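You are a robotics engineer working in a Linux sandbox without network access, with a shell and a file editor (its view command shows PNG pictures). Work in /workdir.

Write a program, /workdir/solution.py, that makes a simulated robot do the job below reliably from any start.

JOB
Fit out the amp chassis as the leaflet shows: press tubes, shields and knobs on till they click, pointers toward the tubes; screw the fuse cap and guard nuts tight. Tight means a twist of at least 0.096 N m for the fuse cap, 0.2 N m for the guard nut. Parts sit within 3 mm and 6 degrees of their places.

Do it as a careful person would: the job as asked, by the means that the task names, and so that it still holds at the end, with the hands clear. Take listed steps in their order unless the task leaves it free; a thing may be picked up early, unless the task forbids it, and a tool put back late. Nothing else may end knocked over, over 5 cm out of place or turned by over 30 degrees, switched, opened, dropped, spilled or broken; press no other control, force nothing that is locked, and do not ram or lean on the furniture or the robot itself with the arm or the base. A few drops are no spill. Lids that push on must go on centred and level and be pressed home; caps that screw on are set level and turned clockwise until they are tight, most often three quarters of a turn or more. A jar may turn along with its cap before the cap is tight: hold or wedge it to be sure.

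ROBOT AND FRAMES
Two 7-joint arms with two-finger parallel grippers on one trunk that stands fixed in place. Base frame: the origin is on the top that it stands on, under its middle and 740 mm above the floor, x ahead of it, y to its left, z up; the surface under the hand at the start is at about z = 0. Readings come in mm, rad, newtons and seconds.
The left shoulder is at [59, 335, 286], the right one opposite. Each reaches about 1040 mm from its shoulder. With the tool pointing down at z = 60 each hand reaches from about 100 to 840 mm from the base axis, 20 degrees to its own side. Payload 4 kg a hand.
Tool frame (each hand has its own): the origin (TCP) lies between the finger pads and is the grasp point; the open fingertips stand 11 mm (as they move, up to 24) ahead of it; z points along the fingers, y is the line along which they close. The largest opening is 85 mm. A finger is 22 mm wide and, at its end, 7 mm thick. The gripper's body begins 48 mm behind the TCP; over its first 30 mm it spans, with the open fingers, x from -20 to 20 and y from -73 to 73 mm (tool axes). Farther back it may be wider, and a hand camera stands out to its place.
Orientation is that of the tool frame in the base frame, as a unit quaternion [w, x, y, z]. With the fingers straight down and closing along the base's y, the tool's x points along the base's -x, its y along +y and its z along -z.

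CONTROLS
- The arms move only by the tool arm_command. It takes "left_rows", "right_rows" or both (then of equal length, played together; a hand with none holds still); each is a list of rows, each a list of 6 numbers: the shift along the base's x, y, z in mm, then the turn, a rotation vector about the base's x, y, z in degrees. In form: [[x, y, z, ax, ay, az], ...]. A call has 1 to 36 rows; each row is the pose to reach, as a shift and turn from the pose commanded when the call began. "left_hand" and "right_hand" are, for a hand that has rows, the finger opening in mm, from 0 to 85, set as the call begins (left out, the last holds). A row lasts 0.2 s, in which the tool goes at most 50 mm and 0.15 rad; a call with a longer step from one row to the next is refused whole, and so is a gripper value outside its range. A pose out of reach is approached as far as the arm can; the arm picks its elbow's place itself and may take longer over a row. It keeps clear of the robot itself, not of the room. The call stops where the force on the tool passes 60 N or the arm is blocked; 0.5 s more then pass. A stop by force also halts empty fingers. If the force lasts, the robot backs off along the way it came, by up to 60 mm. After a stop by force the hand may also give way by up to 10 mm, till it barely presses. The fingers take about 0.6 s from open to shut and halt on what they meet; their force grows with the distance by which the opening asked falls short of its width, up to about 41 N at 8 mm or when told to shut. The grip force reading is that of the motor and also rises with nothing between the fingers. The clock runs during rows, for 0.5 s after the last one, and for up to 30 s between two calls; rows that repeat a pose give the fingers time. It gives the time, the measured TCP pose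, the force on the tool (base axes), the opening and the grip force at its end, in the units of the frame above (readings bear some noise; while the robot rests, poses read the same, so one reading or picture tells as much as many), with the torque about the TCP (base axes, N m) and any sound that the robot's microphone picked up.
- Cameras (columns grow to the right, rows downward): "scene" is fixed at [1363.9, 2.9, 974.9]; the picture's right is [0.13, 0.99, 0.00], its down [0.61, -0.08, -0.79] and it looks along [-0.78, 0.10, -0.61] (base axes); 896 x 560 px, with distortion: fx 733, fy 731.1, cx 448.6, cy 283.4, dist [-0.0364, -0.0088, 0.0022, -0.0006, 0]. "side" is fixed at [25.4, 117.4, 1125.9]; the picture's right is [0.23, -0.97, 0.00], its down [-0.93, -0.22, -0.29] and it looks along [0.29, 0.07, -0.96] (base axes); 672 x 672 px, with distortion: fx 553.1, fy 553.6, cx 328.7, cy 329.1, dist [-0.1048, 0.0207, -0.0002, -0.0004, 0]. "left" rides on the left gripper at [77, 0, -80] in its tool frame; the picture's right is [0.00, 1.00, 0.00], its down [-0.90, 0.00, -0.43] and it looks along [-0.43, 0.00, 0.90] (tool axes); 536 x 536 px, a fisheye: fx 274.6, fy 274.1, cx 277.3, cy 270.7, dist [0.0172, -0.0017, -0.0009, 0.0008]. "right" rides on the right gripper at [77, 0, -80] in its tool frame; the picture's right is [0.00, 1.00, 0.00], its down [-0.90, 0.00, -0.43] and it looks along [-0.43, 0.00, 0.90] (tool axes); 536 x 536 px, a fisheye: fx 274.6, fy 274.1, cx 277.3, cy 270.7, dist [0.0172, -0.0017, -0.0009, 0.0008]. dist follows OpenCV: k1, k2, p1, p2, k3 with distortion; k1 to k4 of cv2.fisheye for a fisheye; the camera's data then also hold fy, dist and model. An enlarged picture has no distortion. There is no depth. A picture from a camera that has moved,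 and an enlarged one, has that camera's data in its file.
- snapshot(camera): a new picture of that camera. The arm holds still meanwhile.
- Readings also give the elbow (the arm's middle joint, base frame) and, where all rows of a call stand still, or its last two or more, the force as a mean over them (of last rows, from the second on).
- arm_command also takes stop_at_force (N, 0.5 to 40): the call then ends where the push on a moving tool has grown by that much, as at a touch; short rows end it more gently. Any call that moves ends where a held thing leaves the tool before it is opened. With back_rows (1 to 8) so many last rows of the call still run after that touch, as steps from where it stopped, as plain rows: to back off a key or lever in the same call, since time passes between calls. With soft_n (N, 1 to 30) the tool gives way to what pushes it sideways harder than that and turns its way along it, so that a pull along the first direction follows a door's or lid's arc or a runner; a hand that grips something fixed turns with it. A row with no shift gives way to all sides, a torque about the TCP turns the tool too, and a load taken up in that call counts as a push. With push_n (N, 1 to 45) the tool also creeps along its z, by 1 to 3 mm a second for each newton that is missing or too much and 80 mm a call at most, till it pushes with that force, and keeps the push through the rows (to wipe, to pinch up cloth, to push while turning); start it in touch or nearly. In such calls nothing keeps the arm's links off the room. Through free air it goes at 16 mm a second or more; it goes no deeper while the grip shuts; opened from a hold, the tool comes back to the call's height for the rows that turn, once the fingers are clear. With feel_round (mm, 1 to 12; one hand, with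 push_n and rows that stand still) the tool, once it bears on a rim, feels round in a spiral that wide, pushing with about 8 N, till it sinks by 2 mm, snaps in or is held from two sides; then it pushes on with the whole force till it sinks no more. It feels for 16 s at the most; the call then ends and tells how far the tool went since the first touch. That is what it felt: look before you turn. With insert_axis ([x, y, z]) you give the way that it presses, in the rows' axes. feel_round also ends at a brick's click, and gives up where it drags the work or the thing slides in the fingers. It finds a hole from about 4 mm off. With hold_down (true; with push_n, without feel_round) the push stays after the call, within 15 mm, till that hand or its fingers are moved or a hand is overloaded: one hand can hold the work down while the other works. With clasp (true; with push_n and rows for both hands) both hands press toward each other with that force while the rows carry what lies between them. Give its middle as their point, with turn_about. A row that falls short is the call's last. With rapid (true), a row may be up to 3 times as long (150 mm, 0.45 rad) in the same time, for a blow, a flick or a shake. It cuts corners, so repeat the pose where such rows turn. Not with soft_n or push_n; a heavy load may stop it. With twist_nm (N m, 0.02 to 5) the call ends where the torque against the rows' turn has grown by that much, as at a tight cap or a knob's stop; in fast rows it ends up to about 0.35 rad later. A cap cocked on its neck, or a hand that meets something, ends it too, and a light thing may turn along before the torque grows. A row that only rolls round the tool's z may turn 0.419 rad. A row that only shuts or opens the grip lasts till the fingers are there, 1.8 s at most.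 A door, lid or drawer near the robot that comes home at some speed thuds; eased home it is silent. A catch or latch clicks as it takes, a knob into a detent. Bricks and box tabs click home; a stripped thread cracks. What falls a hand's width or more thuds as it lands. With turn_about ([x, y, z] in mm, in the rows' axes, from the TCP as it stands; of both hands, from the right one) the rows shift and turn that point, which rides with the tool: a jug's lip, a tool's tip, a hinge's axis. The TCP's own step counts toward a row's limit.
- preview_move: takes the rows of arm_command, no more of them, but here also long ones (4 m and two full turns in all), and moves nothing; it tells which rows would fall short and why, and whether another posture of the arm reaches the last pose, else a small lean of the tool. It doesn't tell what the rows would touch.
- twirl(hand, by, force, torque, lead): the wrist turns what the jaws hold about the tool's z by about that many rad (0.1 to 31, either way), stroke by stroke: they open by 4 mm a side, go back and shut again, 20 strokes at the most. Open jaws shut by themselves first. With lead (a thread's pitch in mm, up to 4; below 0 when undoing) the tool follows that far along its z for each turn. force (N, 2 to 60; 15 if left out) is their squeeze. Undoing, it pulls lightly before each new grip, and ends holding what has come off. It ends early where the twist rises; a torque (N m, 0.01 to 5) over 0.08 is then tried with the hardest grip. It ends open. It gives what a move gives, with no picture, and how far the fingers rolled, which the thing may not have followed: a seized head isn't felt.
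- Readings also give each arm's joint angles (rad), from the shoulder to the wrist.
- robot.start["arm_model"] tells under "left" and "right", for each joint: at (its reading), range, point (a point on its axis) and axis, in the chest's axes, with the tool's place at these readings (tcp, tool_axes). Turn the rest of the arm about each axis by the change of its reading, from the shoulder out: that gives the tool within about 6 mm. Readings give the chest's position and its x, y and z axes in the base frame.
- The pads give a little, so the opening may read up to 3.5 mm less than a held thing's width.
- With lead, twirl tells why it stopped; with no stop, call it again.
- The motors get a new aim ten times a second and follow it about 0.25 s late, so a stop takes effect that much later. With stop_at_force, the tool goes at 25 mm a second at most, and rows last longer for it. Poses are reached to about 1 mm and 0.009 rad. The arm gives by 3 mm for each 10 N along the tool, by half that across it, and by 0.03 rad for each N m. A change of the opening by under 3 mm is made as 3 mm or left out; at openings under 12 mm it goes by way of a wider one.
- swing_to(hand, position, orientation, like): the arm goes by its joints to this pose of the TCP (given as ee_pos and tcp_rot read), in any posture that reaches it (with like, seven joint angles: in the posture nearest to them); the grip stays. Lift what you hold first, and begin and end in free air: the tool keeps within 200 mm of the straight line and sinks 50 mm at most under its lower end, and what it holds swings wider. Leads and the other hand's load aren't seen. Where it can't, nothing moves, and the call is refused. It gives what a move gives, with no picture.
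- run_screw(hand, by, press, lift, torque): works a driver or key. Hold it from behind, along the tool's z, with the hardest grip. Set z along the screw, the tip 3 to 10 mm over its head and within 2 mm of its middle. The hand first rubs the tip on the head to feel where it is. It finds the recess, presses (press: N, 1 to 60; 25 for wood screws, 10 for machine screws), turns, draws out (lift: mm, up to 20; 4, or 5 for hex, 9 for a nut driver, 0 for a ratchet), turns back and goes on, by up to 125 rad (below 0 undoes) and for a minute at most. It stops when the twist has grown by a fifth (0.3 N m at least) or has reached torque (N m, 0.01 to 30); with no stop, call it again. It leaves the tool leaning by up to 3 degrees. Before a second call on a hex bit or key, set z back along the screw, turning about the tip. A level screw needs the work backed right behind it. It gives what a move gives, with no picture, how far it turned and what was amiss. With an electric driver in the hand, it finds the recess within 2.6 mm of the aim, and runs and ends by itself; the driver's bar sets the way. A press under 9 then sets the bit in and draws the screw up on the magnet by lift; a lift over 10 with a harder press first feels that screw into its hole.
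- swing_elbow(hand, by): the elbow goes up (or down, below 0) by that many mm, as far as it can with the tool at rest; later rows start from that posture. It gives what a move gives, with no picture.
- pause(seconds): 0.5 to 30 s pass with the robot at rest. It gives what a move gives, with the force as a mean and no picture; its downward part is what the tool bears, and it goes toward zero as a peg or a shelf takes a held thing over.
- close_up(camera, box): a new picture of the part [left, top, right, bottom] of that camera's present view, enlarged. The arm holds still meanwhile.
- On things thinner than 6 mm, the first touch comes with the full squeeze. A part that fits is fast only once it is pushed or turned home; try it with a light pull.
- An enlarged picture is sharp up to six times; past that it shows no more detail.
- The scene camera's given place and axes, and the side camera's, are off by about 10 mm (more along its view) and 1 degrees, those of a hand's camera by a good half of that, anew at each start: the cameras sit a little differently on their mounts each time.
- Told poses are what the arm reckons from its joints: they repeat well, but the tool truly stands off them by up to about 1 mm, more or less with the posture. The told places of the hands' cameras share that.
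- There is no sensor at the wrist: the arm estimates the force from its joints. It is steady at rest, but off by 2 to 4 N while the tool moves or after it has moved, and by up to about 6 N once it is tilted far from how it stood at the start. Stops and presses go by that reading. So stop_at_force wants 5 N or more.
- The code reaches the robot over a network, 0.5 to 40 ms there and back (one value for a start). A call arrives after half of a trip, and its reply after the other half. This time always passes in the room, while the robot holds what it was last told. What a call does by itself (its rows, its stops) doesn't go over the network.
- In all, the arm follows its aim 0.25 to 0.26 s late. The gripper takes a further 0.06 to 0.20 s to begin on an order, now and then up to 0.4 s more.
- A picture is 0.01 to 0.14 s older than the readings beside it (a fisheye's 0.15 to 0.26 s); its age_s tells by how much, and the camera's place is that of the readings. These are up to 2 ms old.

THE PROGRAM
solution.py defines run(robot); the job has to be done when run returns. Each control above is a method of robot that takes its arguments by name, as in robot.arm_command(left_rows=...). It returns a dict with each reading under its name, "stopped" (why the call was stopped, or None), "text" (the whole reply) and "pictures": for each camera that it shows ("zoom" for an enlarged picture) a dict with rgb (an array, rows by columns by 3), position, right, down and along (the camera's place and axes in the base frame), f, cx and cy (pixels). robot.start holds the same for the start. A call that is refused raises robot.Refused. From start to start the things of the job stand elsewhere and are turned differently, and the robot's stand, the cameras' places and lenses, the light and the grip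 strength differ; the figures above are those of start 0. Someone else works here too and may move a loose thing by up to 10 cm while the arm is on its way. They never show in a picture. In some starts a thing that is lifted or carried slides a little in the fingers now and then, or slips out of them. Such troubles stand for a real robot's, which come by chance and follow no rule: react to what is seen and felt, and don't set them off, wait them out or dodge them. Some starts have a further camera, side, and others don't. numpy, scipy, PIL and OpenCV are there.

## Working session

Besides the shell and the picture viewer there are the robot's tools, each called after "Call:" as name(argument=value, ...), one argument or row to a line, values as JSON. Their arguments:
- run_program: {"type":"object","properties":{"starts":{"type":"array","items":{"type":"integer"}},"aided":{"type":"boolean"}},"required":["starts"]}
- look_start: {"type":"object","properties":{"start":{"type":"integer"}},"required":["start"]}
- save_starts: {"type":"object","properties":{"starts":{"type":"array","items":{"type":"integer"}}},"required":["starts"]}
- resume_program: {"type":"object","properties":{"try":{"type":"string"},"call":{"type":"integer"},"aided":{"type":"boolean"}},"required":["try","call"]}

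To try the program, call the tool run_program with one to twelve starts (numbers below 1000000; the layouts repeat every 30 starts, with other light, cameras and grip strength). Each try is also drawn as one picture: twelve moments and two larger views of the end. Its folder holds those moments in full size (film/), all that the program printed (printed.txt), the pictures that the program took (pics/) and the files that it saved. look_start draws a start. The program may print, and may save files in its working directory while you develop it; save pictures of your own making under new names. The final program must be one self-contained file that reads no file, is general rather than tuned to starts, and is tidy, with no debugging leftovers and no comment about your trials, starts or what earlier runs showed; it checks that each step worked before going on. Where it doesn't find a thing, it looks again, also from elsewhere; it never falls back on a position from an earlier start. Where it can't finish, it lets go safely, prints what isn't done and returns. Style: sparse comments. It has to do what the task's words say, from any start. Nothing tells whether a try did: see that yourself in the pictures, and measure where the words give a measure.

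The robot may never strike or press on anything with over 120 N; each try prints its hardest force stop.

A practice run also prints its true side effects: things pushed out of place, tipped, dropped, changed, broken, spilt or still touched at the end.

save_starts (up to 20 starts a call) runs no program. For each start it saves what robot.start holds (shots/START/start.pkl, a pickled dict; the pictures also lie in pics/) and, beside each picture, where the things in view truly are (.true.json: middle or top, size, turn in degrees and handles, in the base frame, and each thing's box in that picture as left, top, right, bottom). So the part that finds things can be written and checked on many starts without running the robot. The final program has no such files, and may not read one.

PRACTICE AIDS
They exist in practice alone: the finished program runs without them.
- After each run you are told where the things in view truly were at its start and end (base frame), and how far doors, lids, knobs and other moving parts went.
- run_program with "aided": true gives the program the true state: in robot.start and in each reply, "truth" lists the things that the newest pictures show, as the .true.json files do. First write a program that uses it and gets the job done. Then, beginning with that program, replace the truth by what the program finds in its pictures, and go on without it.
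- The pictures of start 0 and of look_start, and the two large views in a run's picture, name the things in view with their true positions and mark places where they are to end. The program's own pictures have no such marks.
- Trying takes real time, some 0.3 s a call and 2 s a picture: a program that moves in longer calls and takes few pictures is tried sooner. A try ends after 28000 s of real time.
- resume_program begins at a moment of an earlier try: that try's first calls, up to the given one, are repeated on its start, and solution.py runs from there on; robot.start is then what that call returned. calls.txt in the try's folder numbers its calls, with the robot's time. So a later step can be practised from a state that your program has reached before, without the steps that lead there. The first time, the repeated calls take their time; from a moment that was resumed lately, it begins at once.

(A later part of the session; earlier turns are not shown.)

```bash
cd /workdir/dev && wc -l *.py && cat p1_core.py p2_cam.py p3_world.py
```

```text
    50 ba.py
    41 ba2.py
    56 base0.py
    58 cal.py
    36 d.py
    38 e10.py
    64 e11.py
    53 ev.py
    18 exp_common.py
    27 fake.py
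    49 fixfit.py
    61 lab0.py
    22 meas.py
    19 mont.py
    17 mos.py
    85 nn.py
    32 old_p2_cam.py
   179 p1_core.py
     6 p2_cam.py
   157 p3_world.py
   236 p4_arm.py
   244 p5_sight.py
   199 p6_plan.py
   331 p7_job.py
    62 pack.py
    41 rig0.py
    16 s.py
    15 scenes0.py
   104 train.py
     7 truth.py
     9 val.py
  2332 total
import base64
import collections
import functools
import io
import itertools
import lzma
import re

import cv2
import numpy as np
from scipy.spatial.transform import Rotation
from scipy.special import expit

cv2.setNumThreads(1)
UP = np.array([0.0, 0.0, 1.0])
DOWN = np.diag([-1.0, 1.0, -1.0])
HANDS = ("left", "right")


class Trouble(Exception):
    """A step did not work."""


# ---------------------------------------------------------------- frames

def vec(*a):
    return np.array(a, float)


def unit(v):
    return v / (np.linalg.norm(v, axis=-1, keepdims=True) + 1e-12)


def norm(v):
    return np.linalg.norm(v, axis=-1)


def turn(axis, degrees=None):
    v = np.asarray(axis, float) if degrees is None else unit(np.asarray(axis, float)) * np.radians(degrees)
    return Rotation.from_rotvec(v).as_matrix()


def rotvec(R):
    return Rotation.from_matrix(R).as_rotvec()


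def frame(p=(0, 0, 0), R=None):
    T = np.eye(4)
    T[:3, 3] = p
    if R is not None:
        T[:3, :3] = R
    return T


def flat_frame(x, y, yaw, z=0.0):
    return frame((x, y, z), turn(UP, yaw))


def inv(T):
    return frame(-T[:3, :3].T @ T[:3, 3], T[:3, :3].T)


def apply(T, P):
    return np.asarray(P, float) @ T[:3, :3].T + T[:3, 3]


def shifted(T, d):
    return frame(T[:3, 3] + d, T[:3, :3])


def tool_frame(p, z, y):
    z = unit(z)
    y = unit(y - z * (y @ z))
    return frame(p, np.column_stack([np.cross(y, z), y, z]))


def axis_frame(p, z):
    return tool_frame(p, z, np.cross(z, UP) if abs(z[2]) < 0.95 * norm(z) else vec(0, 1, 0))


def angle(a, b):
    return np.degrees(np.arccos(np.clip(np.sum(unit(a) * unit(b), -1), -1, 1)))


def yaw_of(T):
    return np.degrees(np.arctan2(T[1, 0], T[0, 0]))


def wrap(degrees):
    return (degrees + 180.0) % 360.0 - 180.0


def blend(A, B, s):
    return frame(A[:3, 3] + s * (B[:3, 3] - A[:3, 3]), turn(s * rotvec(B[:3, :3] @ A[:3, :3].T)) @ A[:3, :3])


def spin(axis, a):
    """Rotation matrices about the y (1) or z (2) axis for an array of angles."""
    R = np.zeros(np.shape(a) + (3, 3))
    i, j = (0, 1) if axis == 2 else (2, 0)
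    R[..., axis, axis] = 1
    R[..., i, i] = R[..., j, j] = np.cos(a)
    R[..., j, i] = np.sin(a)
    R[..., i, j] = -np.sin(a)
    return R


# ---------------------------------------------------------------- kinematics

class Kinematics:
    """A shoulder-elbow-wrist arm, from the model that the robot tells."""

    def __init__(self, model, chest):
        P = np.array(model["point"] + [model["tcp"]], float) + chest
        A = unit(np.array(model["axis"], float))
        tool = np.array(model["tool_axes"], float).T
        for i in range(7):
            R = turn(-A[i] * model["at"][i])
            P[i + 1:] = (P[i + 1:] - P[i]) @ R.T + P[i]
            A[i + 1:] = A[i + 1:] @ R.T
            tool = R @ tool
        self.kind = np.abs(A).argmax(1)
        self.sign = np.sign(A[np.arange(7), self.kind])
        self.base, self.links, self.tool = P[0], np.diff(P, axis=0), np.round(tool)
        self.shoulder = vec(P[0, 0], P[0, 1], P[1, 2])
        self.upper, self.fore, self.hand = P[3, 2] - P[1, 2], P[5, 2] - P[3, 2], P[7, 2] - P[5, 2]
        self.low, self.high = np.array(model["range"]).T
        self.roll = np.eye(7)[6] * np.sign(A[6] @ tool[:, 2])

    def forward(self, q):
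        """Points on the joints and the TCP, joint axes and the tool's axes; q may be a batch."""
        q = np.asarray(q, float)
        R = np.broadcast_to(np.eye(3), q.shape[:-1] + (3, 3))
        P, A = [np.broadcast_to(self.base, q.shape[:-1] + (3,))], []
        for i in range(7):
            A.append(R[..., self.kind[i]] * self.sign[i])
            R = R @ spin(self.kind[i], self.sign[i] * q[..., i])
            P.append(P[-1] + R @ self.links[i])
        return np.stack(P, -2), np.stack(A, -2), R @ self.tool

    def slack(self, q):
        return np.minimum(q - self.low, self.high - q).min(-1)

    def track(self, q, T, rounds=4):
        """The postures nearest to q that put the tool at T."""
        q = np.array(q, float)
        for _ in range(rounds):
            P, A, R = self.forward(q)
            J = np.concatenate([np.cross(A, P[..., 7:, :] - P[..., :7, :]) / 300, A], -1)
            e = np.concatenate([(T[:3, 3] - P[..., 7, :]) / 300,
                                np.cross(R.swapaxes(-1, -2), T[:3, :3].T).sum(-2) / 2], -1)
            q += (J @ np.linalg.solve(J.swapaxes(-1, -2) @ J + 1e-4 * np.eye(6), e[..., None]))[..., 0]
        return q, norm(e) < 0.01

    def postures(self, T, swivels=(0, -20, 20, -40, 40, -60, 60, -80, 80)):
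        """Postures within the joint limits for a tool pose, and how far their elbows swing out."""
        reach = T[:3, 3] - self.hand * T[:3, 2] - self.shoulder
        d = norm(reach)
        along = (self.upper ** 2 - self.fore ** 2 + d * d) / (2 * d)
        if d > self.upper + self.fore - 12 or abs(along) >= self.upper:
            return np.zeros((0, 7)), np.zeros(0)
        n = reach / d
        a = unit(UP - n * n[2])
        s = np.radians(np.array(swivels, float))[:, None]
        elbow = along * n + np.sqrt(self.upper ** 2 - along ** 2) * (a * np.cos(s) + np.cross(n, a) * np.sin(s))
        u, f = unit(elbow), unit(reach - elbow)
        out = []
        for b1, b2 in itertools.product((1, -1), (1, -1)):
            q1, q2 = np.arctan2(b1 * u[:, 1], b1 * u[:, 0]), b1 * np.arccos(u[:, 2])
            R = spin(2, q1) @ spin(1, q2)
            g = np.einsum("nji,nj->ni", R, f)
            q3, q4 = np.arctan2(g[:, 1], g[:, 0]), np.arccos(np.clip(g[:, 2], -1, 1))
            M = (R @ spin(2, q3) @ spin(1, q4)).swapaxes(1, 2) @ T[:3, :3] @ self.tool.T
            q5, q6 = np.arctan2(b2 * M[:, 1, 2], b2 * M[:, 0, 2]), b2 * np.arccos(np.clip(M[:, 2, 2], -1, 1))
            q7 = np.arctan2(b2 * M[:, 2, 1], -b2 * M[:, 2, 0])
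            out.append(np.column_stack([q1, q2, q3, q4, q5, q6, q7]) * self.sign)
        q, swing = np.concatenate(out), np.tile(np.abs(s[:, 0]), 4)
        ok = self.slack(q) > 0.04
        return q[ok], swing[ok]


# ---------------------------------------------------------------- cameras

MOUNT = frame((77, 0, -80), np.column_stack([(0, 1, 0), unit(vec(-0.9026, 0, -0.4305)), unit(vec(-0.4305, 0, 0.9026))]))
AIM = -0.14


# ---------------------------------------------------------------- things

def box(x0, x1, y0, y1, z0, z1):
    return (x0 + x1) / 2, (y0 + y1) / 2, (z0 + z1) / 2, (x1 - x0) / 2, (y1 - y0) / 2, (z1 - z0) / 2, 0


def post(z0, z1, r, x=0, y=0):
    return x, y, (z0 + z1) / 2, 0, 0, (z1 - z0) / 2, r


def ring(r, n, z=0.0, x=0.0, y=0.0):
    a = np.arange(n) * 2 * np.pi / n
    return np.column_stack([x + r * np.cos(a), y + r * np.sin(a), np.full(n, z)])


def lathe(*profile, at=(0, 0)):
    return np.vstack([ring(r, 24, z, *at) for z, r in profile])


def plate(x0, x1, y0, y1, z):
    corners = np.array([(x0, y0, z), (x1, y0, z), (x1, y1, z), (x0, y1, z)], float)
    return np.linspace(corners, np.roll(corners, 1, 0), 12, endpoint=False).reshape(-1, 3)


DECK = 54
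OCTALS, COLLARS = [(58, 114), (58, 62), (58, 10)], [(-16, 45), (-16, 105), (-16, 165)]
STUDS, SHAFTS, HOLDER = [(58, 184), (58, -60)], [(-78, -80), (-78, -15), (-78, 50)], (-72, -160)

# A part's frame has its origin in its foot and z toward its top; a knob points along x.
# The leaflet's frame has z out of its face and x up the sheet.
SOLIDS = {
    "power tube": [post(0, 13, 10), post(13, 37, 16.5), post(37, 86, 15), post(86, 94, 10)],
    "rectifier": [post(0, 13, 10), post(13, 52, 16.5), post(52, 80, 19), post(80, 103, 13)],
    "preamp tube": [post(0, 6, 6.5), post(6, 51, 10.5), post(51, 59, 6)],
    "shield": [post(0, 62.5, 16)],
    "guard nut": [post(0, 4, 7.5), post(4, 13, 12.5)],
    "fuse cap": [post(0, 23, 12.2)],
    "fuse": [post(0, 32, 3)],
    "knob": [post(0, 10, 11.5), box(-13, 6, -5.6, 5.6, 9, 21), box(6, 19, -3.5, 3.5, 9, 21)],
    "guard": [box(-23, 23, -85, 85, 100, 115), box(-23, 23, 82, 85, 0, 115), box(-23, 23, -85, -82, 0, 115),
              box(-23, 23, 85, 138, 0, 2), box(-23, 23, -138, -85, 0, 2)],
    "chassis": [box(-105, 105, -210, 210, 0, DECK), box(3, 107, -212, -114, DECK, 132),
                box(-48, 9, -100, -36, DECK, 108), post(DECK, 68, 10, *HOLDER), post(68, 75, 6.5, *HOLDER),
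                post(DECK, 64, 7, -72, -193), *[post(DECK, 68, 17, *s) for s in OCTALS],
                *[post(DECK, 72, 13, *s) for s in COLLARS], *[post(DECK, 74, 3, *s) for s in STUDS],
                *[post(DECK, 70, 3, *s) for s in SHAFTS]],
    "tube tray": [box(-108, 108, -98, 98, 0, 8), box(-30, 88, -95, 95, 8, 24)],
    "parts tray": [box(-143, 143, -93, 93, 0, 8), post(8, 21, 9, 30, 65)],
    "cable tray": [box(-183, 183, -59, 59, 0, 8), box(-130, 130, -50, 50, 8, 13),
                   box(-172, -130, -55, 55, 8, 21), box(130, 172, -55, 55, 8, 21)],
    "bin": [box(-154, 154, -68, 68, 0, 100)],
    "leaflet": [box(-5, 305, -212, 212, -165, 0)],
    "table": [box(-2000, 2000, -2000, 2000, -100, 0)],
    "unseen": [box(60, 900, -900, 900, 0, 135), box(470, 900, -900, 900, 0, 200), box(510, 900, -900, 900, 0, 285)],
    "trunk": [post(0, 100, 46, 5), box(-130, 45, -40, 40, 80, 140), box(-170, 0, -30, 30, 140, 700)],
}

# What the network outlines of each thing: its layer, and points whose hull is the outline.
PIECES = {
    "power tube": [("power", lathe((13, 16.3), (37, 16.3), (80, 14.7), (90, 10), (94, 3))), ("foot", lathe((1, 10), (13, 10)))],
    "rectifier": [("rectifier", lathe((13, 16.3), (66.5, 18.8), (76.5, 17), (93.5, 12), (99.5, 8), (103, 2))),
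                  ("foot", lathe((1, 10), (13, 10)))],
    "preamp tube": [("preamp", lathe((6, 8), (8.5, 10.5), (46.5, 10.5), (51.5, 8), (55, 3))), ("foot", lathe((0, 6.5), (14, 6.5)))],
    "shield": [("shield", lathe((0, 15.7), (59, 15.7), (62.5, 13))), ("foot", lathe((0, 15.7), (13, 15.7)))],
    "guard nut": [("nut", lathe((4, 12.5), (13, 12.5))), ("foot", lathe((0, 7.5), (4, 7.5)))],
    "fuse cap": [("cap", lathe((0, 12), (23, 12.2))), ("foot", lathe((0, 12), (5, 12)))],
    "fuse": [("fuse", lathe((0, 3.2), (32, 3.2)))],
    "knob": [("knob", np.array([(x, s * y, z) for x, y in ((-13, 5.3), (0, 5.6), (19, 1.2)) for s in (-1, 1) for z in (9, 21)])),
             ("foot", lathe((0, 11.5), (9.5, 10)))],
    "guard": [("guard", plate(-23, 23, -85, 85, 115)), ("flange", plate(-23, 23, 85, 138, 1.5)),
              ("flange", plate(-23, 23, -138, -85, 1.5))],
    "chassis": [("deck", plate(-105, 105, -210, 210, DECK)),
                *[("socket", lathe((56.2, 19.6), (68, 14), at=s)) for s in OCTALS],
                *[("socket", lathe((55, 17.6), (72, 13), at=s)) for s in COLLARS],
                *[("socket", lathe((55, 9), (70, 5), at=s)) for s in SHAFTS],
                *[("socket", lathe((55, 4.5), (74, 4.5), at=s)) for s in STUDS],
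                ("socket", lathe((55, 10), (66, 10), (75, 6.4), at=HOLDER))],
    "tube tray": [("felt", plate(-105, 105, -95, 95, 8)), ("block", plate(-30.3, 88.3, -95, 95, 23))],
    "parts tray": [("felt", plate(-140, 140, -90, 90, 8))],
    "cable tray": [("felt", plate(-180, 180, -56, 56, 8))],
    "bin": [("bin", plate(-151, 151, -64, 64, 83))],
    "leaflet": [("leaflet", plate(0, 301.5, -210.6, 210.6, 0))],
}
PARTS = {"power tube": 2, "rectifier": 1, "guard": 1, "guard nut": 2, "preamp tube": 3, "shield": 3, "fuse": 1, "fuse cap": 1, "knob": 3}
LAYERS = list(dict.fromkeys(layer for pieces in PIECES.values() for layer, _ in pieces)) + ["core"]
LEAFLET = frame((0, 0, 4.7), turn((0, 1, 0), -60.1))


class Thing:
    """Boxes and upright cylinders in a frame."""

    def __init__(self, kind, pose, solids=None):
        self.kind, self.pose = kind, pose
        self.solids = S = np.array(solids or SOLIDS[kind], float)
        half = S[:, 3:6] + S[:, 6:] * (1, 1, 0)
        self.low, self.high = (S[:, :3] - half).min(0), (S[:, :3] + half).max(0)

    @property
    def middle(self):
        return apply(self.pose, (0, 0, self.high[2] / 2))

    @property
    def axis(self):
        return self.pose[:3, 2]

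    def distance(self, P, reach=90):
        """Signed distance of points, exact up to reach."""
        L, S = (P - self.pose[:3, 3]) @ self.pose[:3, :3], self.solids
        d = np.maximum(self.low - L, L - self.high).max(-1)
        near = d < reach
        q = np.abs(L[near][:, None] - S[:, :3]) - S[:, 3:6]
        x, y, z = q[..., 0], q[..., 1], q[..., 2]
        side = np.hypot(np.maximum(x, 0), np.maximum(y, 0)) + np.minimum(np.maximum(x, y), 0) - S[:, 6]
        d[near] = (np.hypot(np.maximum(side, 0), np.maximum(z, 0)) + np.minimum(np.maximum(side, z), 0)).min(-1)
        return d

    def skin(self):
        """Points on the surface, in the thing's frame."""
        out = []
        for x, y, z, a, b, c, r in self.solids:
            steps = [np.linspace(-h, h, int(h / 9) + 2) for h in (a, b, c)]
            flat = ring(r, 8) if r else list(itertools.product(*steps[:2]))
            out += [(x + p[0], y + p[1], z + h) for p in flat for h in steps[2]]
        return np.array(out)


def clearance(P, radii, things, reach=25):
    """The least gap between sets of balls and the things, exact up to reach."""
    gap = np.full(P.shape[:-2], float(reach))
    centre = P.mean(-2)
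    size = (norm(P - centre[..., None, :]) + radii).max(-1)
    for thing in things:
        near = thing.distance(centre, 0) < size + reach
        if near.any():
            gap[near] = np.minimum(gap[near], (thing.distance(P[near], reach + radii) - radii).min(-1))
    return gap


def tip(width):
    """How far the fingertips stand ahead of the TCP."""
    return np.sqrt(57.5 ** 2 - (width / 2 - 5.7) ** 2) - 33


@functools.lru_cache(64)
def hand_balls(width):
    """The gripper as rows of x, y, z and radius in the tool frame."""
    w, t = width / 2, tip(width)
    finger = [(x, w + y, t - z, 0) for x in (-11, -4, 4, 11) for y in (0, 7.5) for z in (0, 6, 13, 21, 30)]
    for a, b, x, r in (((w + 7, t - 12), (w + 7, t - 32), 6, 5.5), ((w + 14, t - 39), (w + 24, t - 47), 8, 8),
                       ((w + 24, t - 47), (53 + 0.24 * w, -62 - 0.56 * w), 8, 9), ((w + 4, t - 48), (13, -62), 12, 7.5)):
        finger += [(s * x, *p, r) for p in np.linspace(a, b, 3) for s in (-1, 1)]
    finger += [(0, 23, -68, 20), (0, 36, -88, 20), (-42, 5, -92, 14), (-42, 5, -108, 14), (58, 28, -155, 22)]
    body = [(0, 0, -68, 20), (80, 0, -94, 22), (80, 0, -104, 22), (50, 0, -112, 15), (58, 0, -155, 22),
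            *[(*p, 12) for p in ring(28, 8, -111)], *[(0, 0, z, 42) for z in (-140, -170, -200)]]
    return np.vstack([finger, np.array(finger) * (1, -1, 1, 1), body])
```

```bash
cd /workdir/dev && cat p5_sight.py nn.py train.py
```

```text
# ---------------------------------------------------------------- sight

# A small U-Net that marks, for each layer, the pixels inside that layer's outlines.
# Each step has a kind (fold down, residual, up, plain, output), a kernel size and a number of channels.
NETWORK = [("d", 3, 24), ("r", 3, 24), ("d", 1, 40), ("r", 3, 40), ("d", 1, 64), ("r", 3, 64), ("d", 1, 80),
           ("r", 3, 80), ("r", 3, 80), ("r", 3, 80), ("u", 1, 64), ("r", 3, 64), ("r", 3, 64), ("u", 1, 40),
           ("r", 3, 40), ("r", 3, 40), ("p", 1, 72), ("o", 1, len(LAYERS))]


def quarter_turn(n):
    """How n channels trade places when the picture turns by a quarter."""
    k = np.arange(n)
    return np.where((k < 8) | (n < 20), k, k // 4 * 4 + (k + 1) % 4)


@functools.cache
def weights():
    """Kernels and biases; weights that a quarter turn maps onto each other are stored once."""
    data, out, before = io.BytesIO(lzma.decompress(base64.b85decode("".join(WEIGHTS.split())))), [], 3
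    for kind, size, n in NETWORK:
        order = quarter_turn(before)
        if kind == "d":
            order = np.rot90(np.arange(4 * before).reshape(2, 2, before))[..., order].ravel()
        index = first = np.arange(size * size * len(order) * n).reshape(size, size, -1, n)
        for _ in range(3):
            index = np.rot90(index)[:, :, order][..., quarter_turn(n)]
            first = np.minimum(first, index)
        slot = np.unique(first.ravel(), return_inverse=True)[1].reshape(size * size, -1, n)
        scale, *bias = np.frombuffer(data.read(4 * n + 4), "<f4")
        out.append((np.frombuffer(data.read(slot.max() + 1), np.int8)[slot] * scale, np.array(bias)))
        before = n
    return out


def segment(rgb):
    x, skips = np.sqrt(rgb.astype(np.float32) / 255) * 4 - 2, []
    for (kind, size, n), (kernel, bias) in zip(NETWORK, weights()):
        if kind == "d":
            skips.append(x)
            x = np.dstack([x[i::2, j::2] for i in (0, 1) for j in (0, 1)])
        side = len(x)
        wide = side + size - 1
        flat = np.pad(x, ((size // 2, size // 2 + 1), (size // 2, size // 2), (0, 0))).reshape(-1, x.shape[2])
        y = bias + sum(flat[k // size * wide + k % size:][:side * wide] @ w for k, w in enumerate(kernel))
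        y = y.reshape(side, wide, n)[:, :side]
        if kind == "u":
            x = cv2.resize(y, None, fx=2, fy=2) + skips.pop()
        else:
            x = y if kind == "o" else np.maximum(y + x if kind == "r" else y, 0)
    return dict(zip(LAYERS, np.ascontiguousarray(x.transpose(2, 0, 1))))


class View:
    """The network's layers for one enlarged picture, with the poses of the tool and its camera."""

    def __init__(self, rgb, f, centre, tool, mount, depth, width):
        side = 16 * round(len(rgb) * np.clip(depth / f / 0.85, 0.3, 1.6) / 16)
        self.layers = segment(cv2.resize(rgb, (side, side), interpolation=cv2.INTER_AREA if side < len(rgb) else cv2.INTER_LINEAR))
        self.size = side // 4
        self.f, self.c = f * self.size / len(rgb), centre * self.size / len(rgb) - 0.5
        self.tool, self.pose = tool, tool @ mount
        balls = hand_balls(round(min(width, 85)))
        balls = balls[(balls[:, 2] > -100) & (np.abs(balls[:, 0]) < 30)]
        P = apply(tool, balls[:, :3])
        uv, r = self.project(P), (balls[:, 3] + 6) * self.f / self.depth(P)
        rise = r[:, None] ** 2 - (np.arange(self.size) - uv[:, :1]) ** 2
        self.hand_top = np.where(rise > 0, uv[:, 1:] - np.sqrt(np.abs(rise)), self.size).min(0)

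    @property
    def eye(self):
        return self.pose[:3, 3]

    def depth(self, P):
        return (P - self.eye) @ self.pose[:3, 2]

    def project(self, P):
        X = (P - self.eye) @ self.pose[:3, :3]
        return X[..., :2] / np.maximum(X[..., 2:], 0.1) * self.f + self.c

    def rays(self, uv):
        return np.insert((uv - self.c) / self.f, 2, 1, -1) @ self.pose[:3, :3].T

    def shows(self, uv, past_hand=False):
        inside = (np.abs(uv - self.size / 2 + 0.5) < self.size / 2 - 2).all(-1)
        return inside & (past_hand | (uv[..., 1] < self.hand_top[np.clip(uv[..., 0], 0, self.size - 1).astype(int)]))

    def chance(self, layer, uv):
        flat = uv.reshape(-1, 2).astype(np.float32)
        grid = np.resize(flat, (len(flat) // 256 + 1, 256, 2))
        logit = cv2.remap(self.layers[layer], grid, None, cv2.INTER_LINEAR, borderMode=cv2.BORDER_REPLICATE)
        return expit(logit.ravel()[:len(flat)].reshape(uv.shape[:-1]))

    def edges(self, thing, reach, past_hand=False):
        """Rows along the thing's outlines: a point, its outward way, how far out the edge lies, its weight and the most it could weigh."""
        rows = [np.zeros((0, 9))]
        for layer, points in PIECES[thing.kind]:
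            P = apply(thing.pose, points)
            P = P[self.depth(P) > 30]
            uv = self.project(P)
            if len(P) < 3 or not self.shows(uv, True).any():
                continue
            a = cv2.convexHull(uv.astype(np.float32), returnPoints=False)[:, 0]
            b = np.roll(a, -1)
            length = norm(uv[b] - uv[a])
            end = np.cumsum(length)
            s = np.arange(0.5, end[-1], max(1.5, end[-1] / 90))
            k = np.searchsorted(end, s)
            X = P[b[k]] + (P[a[k]] - P[b[k]]) * ((end[k] - s) / length[k])[:, None]
            at, normal, mm = self.project(X), unit(uv[b] - uv[a])[k, ::-1] * (1, -1), self.depth(X) / self.f
            steps = np.linspace(-1, 1, 17) * np.maximum(reach / mm, 2)[:, None]
            chance = self.chance(layer, at[:, None] + normal[:, None] * steps[..., None])
            drop = np.maximum(-np.diff(chance), 0)
            peak = drop ** 3 + 1e-15
            offset = np.sum(peak * (steps[:, 1:] + steps[:, :-1]) / 2, 1) / peak.sum(1)
            clear = np.minimum(2.2 * drop.max(1) / (steps[:, 1] - steps[:, 0]), drop.sum(1))
            outward = np.column_stack([normal, -np.sum(normal * (at - self.c), 1) / self.f]) @ self.pose[:3, :3].T
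            trust = np.full(len(X), LAYER_TRUST.get(layer, 1))
            rows.append(np.column_stack([X, outward, offset * mm, trust * clear ** 2, trust])[self.shows(at, past_hand)])
        return np.vstack(rows)


LAYER_TRUST = {"foot": 0.5, "deck": 0.15}
FREE, FLAT = vec(30, 30, 30, 1, 1, 1), vec(30, 30, 0.01, 1e-5, 1e-5, 1)


def nudged(T, step, about):
    R = turn(step[3:])
    return frame(about + step[:3] + R @ (T[:3, 3] - about), R @ T[:3, :3])


def fit(thing, views, spread=FREE, axes=np.eye(3), reaches=(9, 7, 5, 4, 3, 3), past_hand=False, arm=None):
    """Move the thing onto its outlines, by about the spread at most (mm and rad, in the axes); with an arm, also find its camera's mount."""
    prior = 1 / np.r_[spread, vec(10, 10, 10, 0.02, 0.02, 0.02) if arm else np.full(6, 1e-7)] ** 2
    total = np.zeros(12)
    for reach in reaches:
        middle, blocks = thing.middle, []
        for view in views:
            rows = view.edges(thing, reach, past_hand)
            X, m, R = rows[:, :3], rows[:, 3:6], view.tool[:3, :3]
            blocks.append(np.hstack([m @ axes, np.cross(X - middle, m) @ axes, -m @ R, -np.cross(X - view.eye, m) @ R, rows[:, 6:8]]))
        J, offset, weight = np.split(np.vstack(blocks), (12, 13), 1)
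        step = np.zeros((12, 1))
        for scale in (reach, reach / 3, reach / 6):
            W = J * weight / (1 + ((offset - J @ step) / scale) ** 2)
            step = np.linalg.solve(W.T @ J + np.diag(prior), W.T @ offset - (prior * total)[:, None])
        step = step[:, 0]
        total += step
        thing.pose = nudged(thing.pose, np.r_[axes @ step[:3], axes @ step[3:6]], middle)
        if arm:
            arm.mount = nudged(arm.mount, step[6:], arm.mount[:3, 3])
            for view in views:
                view.pose = view.tool @ arm.mount
    thing.sureness = np.mean(sorted(match(thing, view, past_hand) for view in views)[-2:])
    return thing


def match(thing, view, past_hand=False):
    """The share of the thing's outline that the view bears out."""
    offset, weight, most = view.edges(thing, 3, past_hand)[:, 6:].T
    return np.sum(weight * np.exp(-(offset / 2) ** 2)) / (most.sum() + 2)


def evidence(views, layer, P):
    """How far the views agree that the points lie within the layer, from -1 to 1."""
    total, seen = 0, 0.3
    for view in views:
        uv = view.project(P)
        shown = view.shows(uv)
        total, seen = total + shown * (2 * view.chance(layer, uv) - 1), seen + shown
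    return total / seen


def find_flat(kind, views, floor=0):
    """Where a thing that stands flat fits best, seen from above."""
    grid = np.dstack([*np.meshgrid(np.arange(0, 760, 6), np.arange(-900, 900, 6)), np.zeros((300, 127))])
    rest, layers = LEAFLET if kind == "leaflet" else frame((0, 0, floor)), collections.defaultdict(list)
    for layer, points in PIECES[kind]:
        layers[layer].append(apply(rest, points[points[:, 0] < 90] if kind == "leaflet" else points))
    maps = {layer: evidence(views, layer, grid + UP * pieces[0][:, 2].mean()).astype(np.float32) for layer, pieces in layers.items()}
    best = 0, None
    for yaw in range(-90, 270 if kind in ("chassis", "tube tray") else 90, 5):
        score = 0
        for layer, pieces in layers.items():
            stamp = np.zeros((101, 101), np.float32)
            for P in pieces:
                cv2.fillConvexPoly(stamp, cv2.convexHull(np.int32((P @ turn(UP, -yaw))[:, :2] / 6 + 50.5)), 1)
            stamp = (2 * stamp - cv2.dilate(stamp, np.ones((5, 5)))) / np.sqrt(stamp.sum())
            score = score + cv2.filter2D(maps[layer] + 0.5 * (maps[layer] != 0), -1, stamp, borderType=cv2.BORDER_CONSTANT)
        if score.max() > best[0]:
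            best = score.max(), flat_frame(*grid.reshape(-1, 3)[score.argmax(), :2], yaw) @ rest
    return Thing(kind, best[1]) if best[0] > 3 else None


@functools.cache
def probes(kind):
    """For each piece of a part, points just inside it."""
    rng, out = np.random.default_rng(0), []
    for layer, points in PIECES[kind]:
        P = rng.permutation(points)[:30]
        inward = points.mean(0) - P
        out.append((layer, P + inward * np.minimum(0.5, 2 / norm(inward))[:, None]))
    return out


def search(kind, centre, views):
    """The part, with its middle near the centre, whose pieces fall best within their layers."""
    rng, middle = np.random.default_rng(0), Thing(kind, np.eye(4)).middle
    p, R = np.tile(centre, (400, 1)), Rotation.random(400, rng).as_matrix()
    for size in (0.7, 0.5, 0.3, 0.2, 0.12, 0.07, 0):
        score = sum(evidence(views, layer, (P - middle) @ R.swapaxes(1, 2) + p[:, None]).mean(1) for layer, P in probes(kind))
        best = np.repeat(np.argsort(-score)[:20], 12)
        noise = rng.normal(size=(len(best), 6)) * size * (np.arange(len(best)) % 12 > 0)[:, None]
        p, R = p[best] + 3 * noise[:, :3], turn(0.7 * noise[:, 3:]) @ R[best]
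        R[1::12] = R[1::12] @ spin(1, np.pi)
    return Thing(kind, frame(p[0] - R[0] @ middle, R[0]))


def find_parts(kind, views):
    """The parts of a kind that two or more of the views show."""
    if kind == "guard":
        guard = find_flat(kind, views, 8)
        return [guard] if guard and fit(guard, views, vec(30, 30, 9, 0.01, 0.01, 1), reaches=(18, 12, 8, 5, 4, 3)).sureness > 0.2 else []
    layer, heights = PIECES[kind][0][0], np.arange(2, 130, 1.5)[:, None]
    P = [np.zeros((0, 3))]
    for view in views:
        heat = expit(view.layers["core"]) * expit(view.layers[layer])
        uv = np.argwhere((heat > 0.08) & (heat == cv2.dilate(heat, np.ones((5, 5)))))[:, ::-1]
        P += [view.eye + ray * (heights - view.eye[2]) / min(ray[2], -0.3) for ray in view.rays(uv[view.shows(uv)])]
    P = np.vstack(P)
    if not len(P):
        return []
    uv = np.array([view.project(P) for view in views])
    votes = np.array([np.sqrt(view.chance("core", at) * view.chance(layer, at)) * view.shows(at) for view, at in zip(views, uv)])
    found = []
    while len(found) < 6 and (support := votes.sum(0) - votes.max(0)).max() > 0.3:
        best = support.argmax()
        near = [views[k] for rank, k in enumerate(np.argsort(-votes[:, best])[:6]) if rank < 2 or votes[k, best] > 0.15]
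        part = fit(search(kind, P[best], near), near)
        votes *= norm(uv - uv[:, best:best + 1]) > 3.5
        if part.sureness > 0.2 and all(norm(part.middle - other.middle) > 12 for other in found):
            found.append(part)
    return sorted(found, key=lambda part: -part.sureness)
import os; os.environ['OPENBLAS_NUM_THREADS']='1'
import numpy as np,glob,ctypes,cv2
_L=ctypes.CDLL(glob.glob(os.path.dirname(np.__file__)+'/../numpy.libs/*openblas*')[0]); _f=_L.scipy_cblas_sgemm64_; _I=ctypes.c_int64; _P=ctypes.c_void_p
_f.argtypes=[ctypes.c_int]*3+[_I,_I,_I,ctypes.c_float,_P,_I,_P,_I,ctypes.c_float,_P,_I]
try: _c=ctypes.CDLL('libc.so.6'); _c.mallopt(-1,1<<29); _c.mallopt(-3,1<<28)
except Exception: pass
def padded(x):
    N,H,W,C=x.shape; b=np.zeros((N*(H+2)*(W+2)+2*W+16,C),'f4'); b[:N*(H+2)*(W+2)].reshape(N,H+2,W+2,C)[:,1:-1,1:-1]=x; return b
def conv_p(b,shape,w):
    N,H,W,C=shape; K=w.shape[1]; W2=W+2; M=N*(H+2)*W2; y=np.empty((M+3,K),'f4'); xp,wp,yp=b.ctypes.data,w.ctypes.data,y.ctypes.data; ch=9000
    for s in range(0,M,ch):
        m=(min(ch,M-s)+2)//3
        for k in range(3):
            for j in range(3): _f(101,111,111,m,K,3*C,1,xp+(s+k*W2+j)*C*4,3*C,wp+k*3*C*K*4,K,1 if k else 0,yp+(s+j)*K*4,3*K)
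    return y[:M].reshape(N,H+2,W2,K)[:,:H,:W]
def conv_dw(b,shape,gb,K):
    N,H,W,C=shape; W2=W+2; M=N*(H+2)*W2; dw=np.zeros((9*C,K),'f4'); xp,gp,dp=b.ctypes.data,gb.ctypes.data+(W2+1)*K*4,dw.ctypes.data; ch=max(3*int(990000/(3*C*K)),900) if C*K<1100 else 3000
    for s in range(0,M,ch):
        m=(min(ch,M-s)+2)//3
        for k in range(3):
            for j in range(3): _f(101,112,111,3*C,K,m,1,xp+(s+k*W2+j)*C*4,3*C,gp+(s+j)*K*4,3*K,1,dp+k*3*C*K*4,K)
    return dw
def fold(x): N,H,W,C=x.shape; return np.ascontiguousarray(x.reshape(N,H//2,2,W//2,2*C).transpose(0,1,3,2,4)).reshape(N,H//2,W//2,4*C)
def unfold(x): N,H,W,C=x.shape; return np.ascontiguousarray(x.reshape(N,H,W,2,C//2).transpose(0,1,3,2,4)).reshape(N,2*H,2*W,C//4)
_U={}
def U(n):
    if n not in _U: _U[n]=cv2.resize(np.eye(n,dtype='f4'),(n,2*n),interpolation=cv2.INTER_LINEAR)
    return _U[n]
def up(x,back=False):
    N,H,W,C=x.shape; A,B=(U(H//2).T,U(W//2).T) if back else (U(H),U(W))
    x=(A@x.reshape(N,H,W*C)).reshape(-1,W,C); return (B@x).reshape(N,len(A),len(B),C)
# plan: d = fold + layer, r = residual 3x3, u = 1x1 + upsample + add skip, c = plain layer, o = output
PLAN=[('d',3,24),('r',3,24),('d',1,40),('r',3,40),('d',1,64),('r',3,64),('d',1,80),('r',3,80),('r',3,80),('r',3,80),('u',1,64),('r',3,64),('r',3,64),('u',1,40),('r',3,40),('r',3,40),('c',1,72),('o',1,18)]
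def cycle(n): k=np.arange(n); return np.where((k<8)|(n<20),k,k//4*4+(k+1)%4)
def ties(op,k,c,n):
    p=cycle(c)
    if op=='d': p=np.rot90(np.arange(4*c).reshape(2,2,c))[...,p].ravel()
    idx=best=np.arange(k*k*len(p)*n).reshape(k,k,len(p),n); b=bb=np.arange(n)
    for _ in range(3): idx=np.rot90(idx)[:,:,p][...,cycle(n)]; best=np.minimum(best,idx); b=b[cycle(n)]; bb=np.minimum(bb,b)
    return [np.unique(x.ravel(),return_inverse=True)[1] for x in(best,bb)]
TIES=[t for (op,k,n),c in zip(PLAN,[3]+[p[2] for p in PLAN]) for t in ties(op,k,c,n)]; CNT=[np.bincount(t) for t in TIES]
def base(i,g): return (np.bincount(TIES[i],g.ravel())/CNT[i]).astype('f4')
def sym(i,g): return base(i,g)[TIES[i]].reshape(g.shape)
def init(seed=0):
    rng=np.random.default_rng(seed); c=3; P=[]
    for op,k,n in PLAN:
        fan=c*k*k*(4 if op=='d' else 1); w=rng.normal(size=len(CNT[len(P)]))[TIES[len(P)]].reshape(fan,n)
        P+=[(w*np.sqrt(2/fan)*{'r':.35,'u':.7,'o':.1}.get(op,1)).astype('f4'),np.full(n,-4. if op=='o' else 0,'f4')]; c=n
    return P
def forward(P,x,tape=None):
    skips=[]
    for i,(op,k,n) in enumerate(PLAN):
        w,b=P[2*i],P[2*i+1]
        if op=='d': skips.append(x); x=fold(x)
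        if k==3: inp=padded(x); y=conv_p(inp,x.shape,w); y=y+x if op=='r' else np.ascontiguousarray(y)
        else: inp=x; y=(x.reshape(-1,x.shape[-1])@w).reshape(*x.shape[:3],n)
        y2=y.reshape(-1,y.shape[2]*n); y2+=np.tile(b,y.shape[2])
        if op=='u': y=up(y); y+=skips.pop()
        if op not in 'ou': np.maximum(y,0,out=y)
        if tape is not None: tape.append((inp,x.shape,y))
        x=y
    return x
def backward(P,tape,g):
    G=[None]*len(P); skips=[]
    for i in range(len(PLAN)-1,-1,-1):
        op,k,n=PLAN[i]; inp,shape,y=tape.pop(); w=P[2*i]
        if op not in 'ou': g*=y>0
        if op=='u': skips.append(g); g=up(g,True)
        g2=g.reshape(-1,n); G[2*i+1]=np.ones(len(g2),'f4')@g2
        if k==3:
            gb=padded(g); G[2*i]=conv_dw(inp,shape,gb,n)
            if i==0: break
            dx=conv_p(gb,g.shape,np.ascontiguousarray(w.reshape(9,-1,n)[::-1].transpose(0,2,1)).reshape(9*n,-1)); g=dx+g if op=='r' else np.ascontiguousarray(dx)
        else: G[2*i]=inp.reshape(-1,shape[-1]).T@g2; g=(g2@w.T).reshape(shape)
        if op=='d':
            g=unfold(g)
            if skips: g+=skips.pop()
    return G
if __name__=='__main__':
    import time
    P=init(); print(sum(p.size for p in P),sum(len(c) for c in CNT)); x=np.random.randn(1,64,64,3).astype('f4'); print(abs(np.rot90(forward(P,x),1,(1,2))-forward(P,np.rot90(x,1,(1,2)).copy())).max()); x=np.random.randn(2,32,48,3).astype('f4'); t=[]; y=forward(P,x,t); r=np.random.randn(*y.shape).astype('f4'); G=backward(P,t,r.copy())
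    for i in range(0,len(P),3):
        d=G[i]/np.linalg.norm(G[i])*1e-2; f=lambda s:float(np.sum(forward([p+s*d if j==i else p for j,p in enumerate(P)],x).astype('f8')*r)); print(round((f(1)-f(-1))/2/np.sum(d*G[i]),3),end=' ')
    x=np.random.randn(4,176,176,3).astype('f4')
    for k in range(3): t0=time.time(); t=[]; y=forward(P,x,t); t1=time.time(); backward(P,t,y.copy()); print(t1-t0,time.time()-t1)
# usage: train.py out steps lr init|- procs quant data...
import sys; sys.path.insert(0,'/workdir/dev')
from nn import *
import pickle,time,multiprocessing as mp
cv2.setNumThreads(1)
WD=float(os.environ.get('WD',.03)); S=160; G=S//4; NC=18; TAU=2.
CW=np.array([2,2,2,2.5,2,2.5,2.5,3,3,1.2,1.2,.6,2,.8,1,.5,.6,2],'f4'); KN=[8,1,17]
cx=np.arange(G)*4+1.5; CELL=np.stack([*np.meshgrid(cx,cx),np.ones((G,G))],0).reshape(3,-1).astype('f4')
NOISE=np.random.default_rng(0).normal(size=(S+200,S+200,3)).astype('f4')
def sdf(h,A):
    p=h@A[:,:2].T+A[:,2]
    if (p.max(0)<-16).any() or (p.min(0)>S+16).any(): return None
    e=np.roll(p,-1,0)-p; n=e[:,::-1]*(1,-1)/(np.hypot(*e.T)[:,None]+1e-9); d=(n*p).sum(1); s=np.sign((d-n@p.mean(0)).sum())
    return ((s*np.column_stack([n,-d])).astype('f4')@CELL).max(0)
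def crop(it,img,rng,aug=True):
    sp=it['spots']; u,v,mm,_=sp[rng.choice(len(sp),p=sp[:,3]/sp[:,3].sum())]
    if rng.random()<.17: u,v=rng.uniform(40,496,2); mm=sp[-1,2]
    s=.85*np.exp(np.clip(rng.normal()*.17,-.4,.4)); z=np.clip(mm/s,.2,1.75)
    a=rng.uniform(0,2*np.pi); R=z*np.array([[np.cos(a),-np.sin(a)],[np.sin(a),np.cos(a)]])*[1,rng.choice([1,1,-1])]
    A=np.column_stack([R,S/2+rng.uniform(-38,38,2)-R@(u,v)])
    if z<.7:
        k=min(z*1.25,1); n=int(round(536*k)); k=n/536; img=cv2.resize(img,(n,n),interpolation=cv2.INTER_AREA); B=np.column_stack([R/k,A[:,2]+R@np.full(2,.5/k-.5)])
    else: B=A
    x=cv2.warpAffine(img,B,(S,S),flags=cv2.INTER_LINEAR,borderMode=cv2.BORDER_REPLICATE).astype('f4')/255
    if aug:
        if rng.random()<.3: x=cv2.GaussianBlur(x,(0,0),rng.uniform(.4,1.1))
        elif rng.random()<.15: x=x+(x-cv2.GaussianBlur(x,(0,0),1.))*rng.uniform(.3,1)
        sat=np.exp(rng.normal()*.14); M=(np.eye(3)*sat+(1-sat)/3+rng.normal(size=(3,3))*.015)*np.exp(rng.normal()*.28+rng.normal(size=(3,1))*.07)
        x=cv2.transform(x,M.astype('f4'))
        if rng.random()<.3: x*=cv2.resize(np.exp(rng.normal(size=(4,4))*.25).astype('f4'),(S,S),interpolation=cv2.INTER_CUBIC)[...,None]
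        if rng.random()<.5: i,j=rng.integers(200,size=2); x+=NOISE[i:i+S,j:j+S]*np.float32(rng.uniform(0,.02))
        if rng.random()<.12:
            q=cv2.boxPoints(((*rng.uniform(20,S-20,2),),(rng.uniform(10,32),rng.uniform(40,200)),rng.uniform(0,180))); cv2.fillConvexPoly(x,q.astype('i4'),(rng.uniform(.02,.14)*vec3).tolist())
    x=cv2.pow(np.clip(x,0,1),.5*np.exp(rng.normal()*.1*aug))*np.float32(4)-np.float32(2)
    sd=np.full((NC,G*G),99,'f4'); ok=np.ones((NC,G*G),'f4')
    for c,h in it['polys']:
        d=sdf(h,A)
        if d is not None: np.minimum(sd[c],d,out=sd[c])
    uv=cv2.invertAffineTransform(A)@CELL; ins=((uv>-1)&(uv<536)).all(0); free=uv[1]<it['hand'][np.clip(uv[0],0,535).astype(int)]; hold=np.zeros(G*G,bool)
    for c,h in it['ign']:
        d=sdf(h,A)
        if d is None: continue
        if c==-1: hold|=d<0
        elif c==-2: ok[KN]*=(d>0)|(sd[:9].min(0)<8)
        else: ok[c]*=d>5
    ok*=ins; ok*=free|(sd>10)|(hold&(np.arange(NC)[:,None]<(11 if it.get('held') else 0))|hold&(np.arange(NC)[:,None]==17))
    w=ok*(.2+np.exp(-(np.minimum(abs(sd),30)/7)**2))*CW[:,None]
    if not ins.all(): x*=cv2.resize(cv2.dilate(ins.reshape(G,G).astype('u1'),None),(S,S),interpolation=cv2.INTER_NEAREST)[...,None]
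    return x,(1/(1+np.exp(np.clip(sd/TAU,-20,20)))).T.reshape(G,G,NC),w.T.reshape(G,G,NC)
vec3=np.array([1,.9,.8])
_W={}
def pick(D,rng):
    if id(D) not in _W: _W[id(D)]=np.cumsum([it['spots'][:,3].sum()**.8 for it in D])
    w=_W[id(D)]; return np.searchsorted(w,rng.random()*w[-1])
def batch(D,rng,n,aug=True):
    out=[]
    for _ in range(n//2):
        Dk=D[rng.integers(len(D))]; it=Dk[pick(Dk,rng)]; img=cv2.imdecode(it['jpg'],1); out+=[crop(it,img,rng,aug) for _ in range(2)]
    return [np.ascontiguousarray(np.array(a,'f4')) for a in zip(*out)]
def ns(g):
    t=g.shape[0]>g.shape[1]; X=(g.T if t else g)/(np.linalg.norm(g)+1e-12)
    for _ in range(5): A=X@X.T; X=3.4445*X+(-4.775*A+2.0315*A@A)@X
    return X.T if t else X
def quant(w,q):
    step=np.float32(w.std()/q*(.25 if w.size<3000 else 1)); return np.clip(np.round(w/step),-127,127),step
def loss(y,t,w):
    p=1/(1+np.exp(-np.clip(y,-25,25))); e=np.float32(1e-6); return p,(w*(t*np.log((t+e)/(p+e))+(1-t)*np.log((1-t+e)/(1-p+e)))).sum((0,1,2))/len(y)
def rot(g,Q): return (Q[0].T@(Q[1].T@(g@Q[2])).reshape(len(g),-1)).reshape(g.shape)
def worker(k,P,D,steps,lr,out,q):
    rng=np.random.default_rng(int(time.time())+k*7919); m=[0*p for p in P]; v=[0*p for p in P]; acc=0; na=0; t0=time.time(); gm=None; ST={}; B1=.95
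    for it in range(steps):
        Q=[p if not q or p.ndim==1 else np.multiply(*quant(p,q)) for p in P]; gs=None
        for _ in range(2):
            x,t,w=batch(D,rng,4); tape=[]; y=forward(Q,x,tape)
            if it%10==0: p,l=loss(y,t,w); acc=acc+l; na+=1
            else: p=1/(1+np.exp(-np.clip(y,-25,25)))
            g=backward(Q,tape,(p-t)*w); gs=g if gs is None else [a+b for a,b in zip(gs,g)]
        gn=np.sqrt(sum(float((g*g).sum()) for g in gs)); gm=gn if gm is None else .98*gm+.02*min(gn,2*gm); c=np.float32(min(1,1.3*gm/gn)/gm)
        f=np.float32(lr*min(1,(it+1)/100,(1-it/steps)/.6+.005))
        b2=np.float32(.995)
        for i,p in enumerate(P):
            g=sym(i,gs[i])*c
            if p.ndim==1:
                m[i]=B1*m[i]+(1-B1)*g; v[i]=b2*v[i]+(1-b2)*g*g; p-=2*f*m[i]/(np.sqrt(v[i]/(1-b2**(it+1)))+1e-9); continue
            n=p.shape[1]; cols=np.array([j for j in range(n) if j<8 or n<20 or j%4==0]); g=np.ascontiguousarray(g[:,cols]).reshape(PLAN[i//2][1]**2,-1,len(cols)); o=ST.setdefault(i,dict(C=[0,0,0],m=0*g,v=0*g))
            if 'Q' in o:
                r=rot(g,o['Q']); o['m']=np.float32(B1)*o['m']+np.float32(1-B1)*r; o['v']=b2*o['v']+(1-b2)*r*r
                u=rot(o['m']/(np.sqrt(o['v']/(1-b2**it))+np.float32(1e-5*np.sqrt(o['v'].max())+1e-12)),[q.T for q in o['Q']]).reshape(-1,len(cols))
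                if 't' not in o: o['t']=TIES[i].reshape(p.shape)[:,cols].ravel(); o['n']=np.bincount(o['t'])
                u=(np.bincount(o['t'],u.ravel())/o['n']).astype('f4')[TIES[i]].reshape(p.shape)
                p-=f*(u*np.float32(3 if i==len(P)-2 else min(1,(250/len(p))**.5))+np.float32(WD)*p)
            for a in range(3): M=np.moveaxis(g,a,0).reshape(g.shape[a],-1); o['C'][a]=b2*o['C'][a]+M@M.T
            if 'Q' not in o or (it<60 and it%5==0) or (it+i)%30==0:
                Q2=[np.ascontiguousarray(np.linalg.eigh(M.astype('f8'))[1],'f4') for M in o['C']]
                if 'Q' in o: T=[a.T@b for a,b in zip(o['Q'],Q2)]; o['m']=rot(o['m'],T); o['v']=rot(o['v'],[t*t for t in T])
                o['Q']=Q2
        if k==0 and (it%500==499 or it==steps-1):
            print(it,round(time.time()-t0),round(acc.sum()/na,1),(acc/na).round(1).tolist().__repr__() if 0 else ' '.join(f'{a:.1f}' for a in acc/na),flush=True); acc=0; na=0; pickle.dump([p.copy() for p in P],open(out,'wb'))
if __name__=='__main__':
    out,steps,lr,ini,procs,q=sys.argv[1:7]; cache={f:pickle.load(open(f,'rb')) for f in set(sys.argv[7:])}; D=[cache[f] for f in sys.argv[7:]]
    P0=init() if ini=='-' else pickle.load(open(ini,'rb')); P=[]
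    for p in P0: a=np.frombuffer(mp.RawArray('f',p.size),'f4').reshape(p.shape); a[:]=p; P.append(a)
    ps=[mp.get_context('fork').Process(target=worker,args=(k,P,D,int(steps),float(lr),out,float(q))) for k in range(int(procs))]
    [p.start() for p in ps]; [p.join() for p in ps]; pickle.dump([p.copy() for p in P],open(out,'wb'))
```

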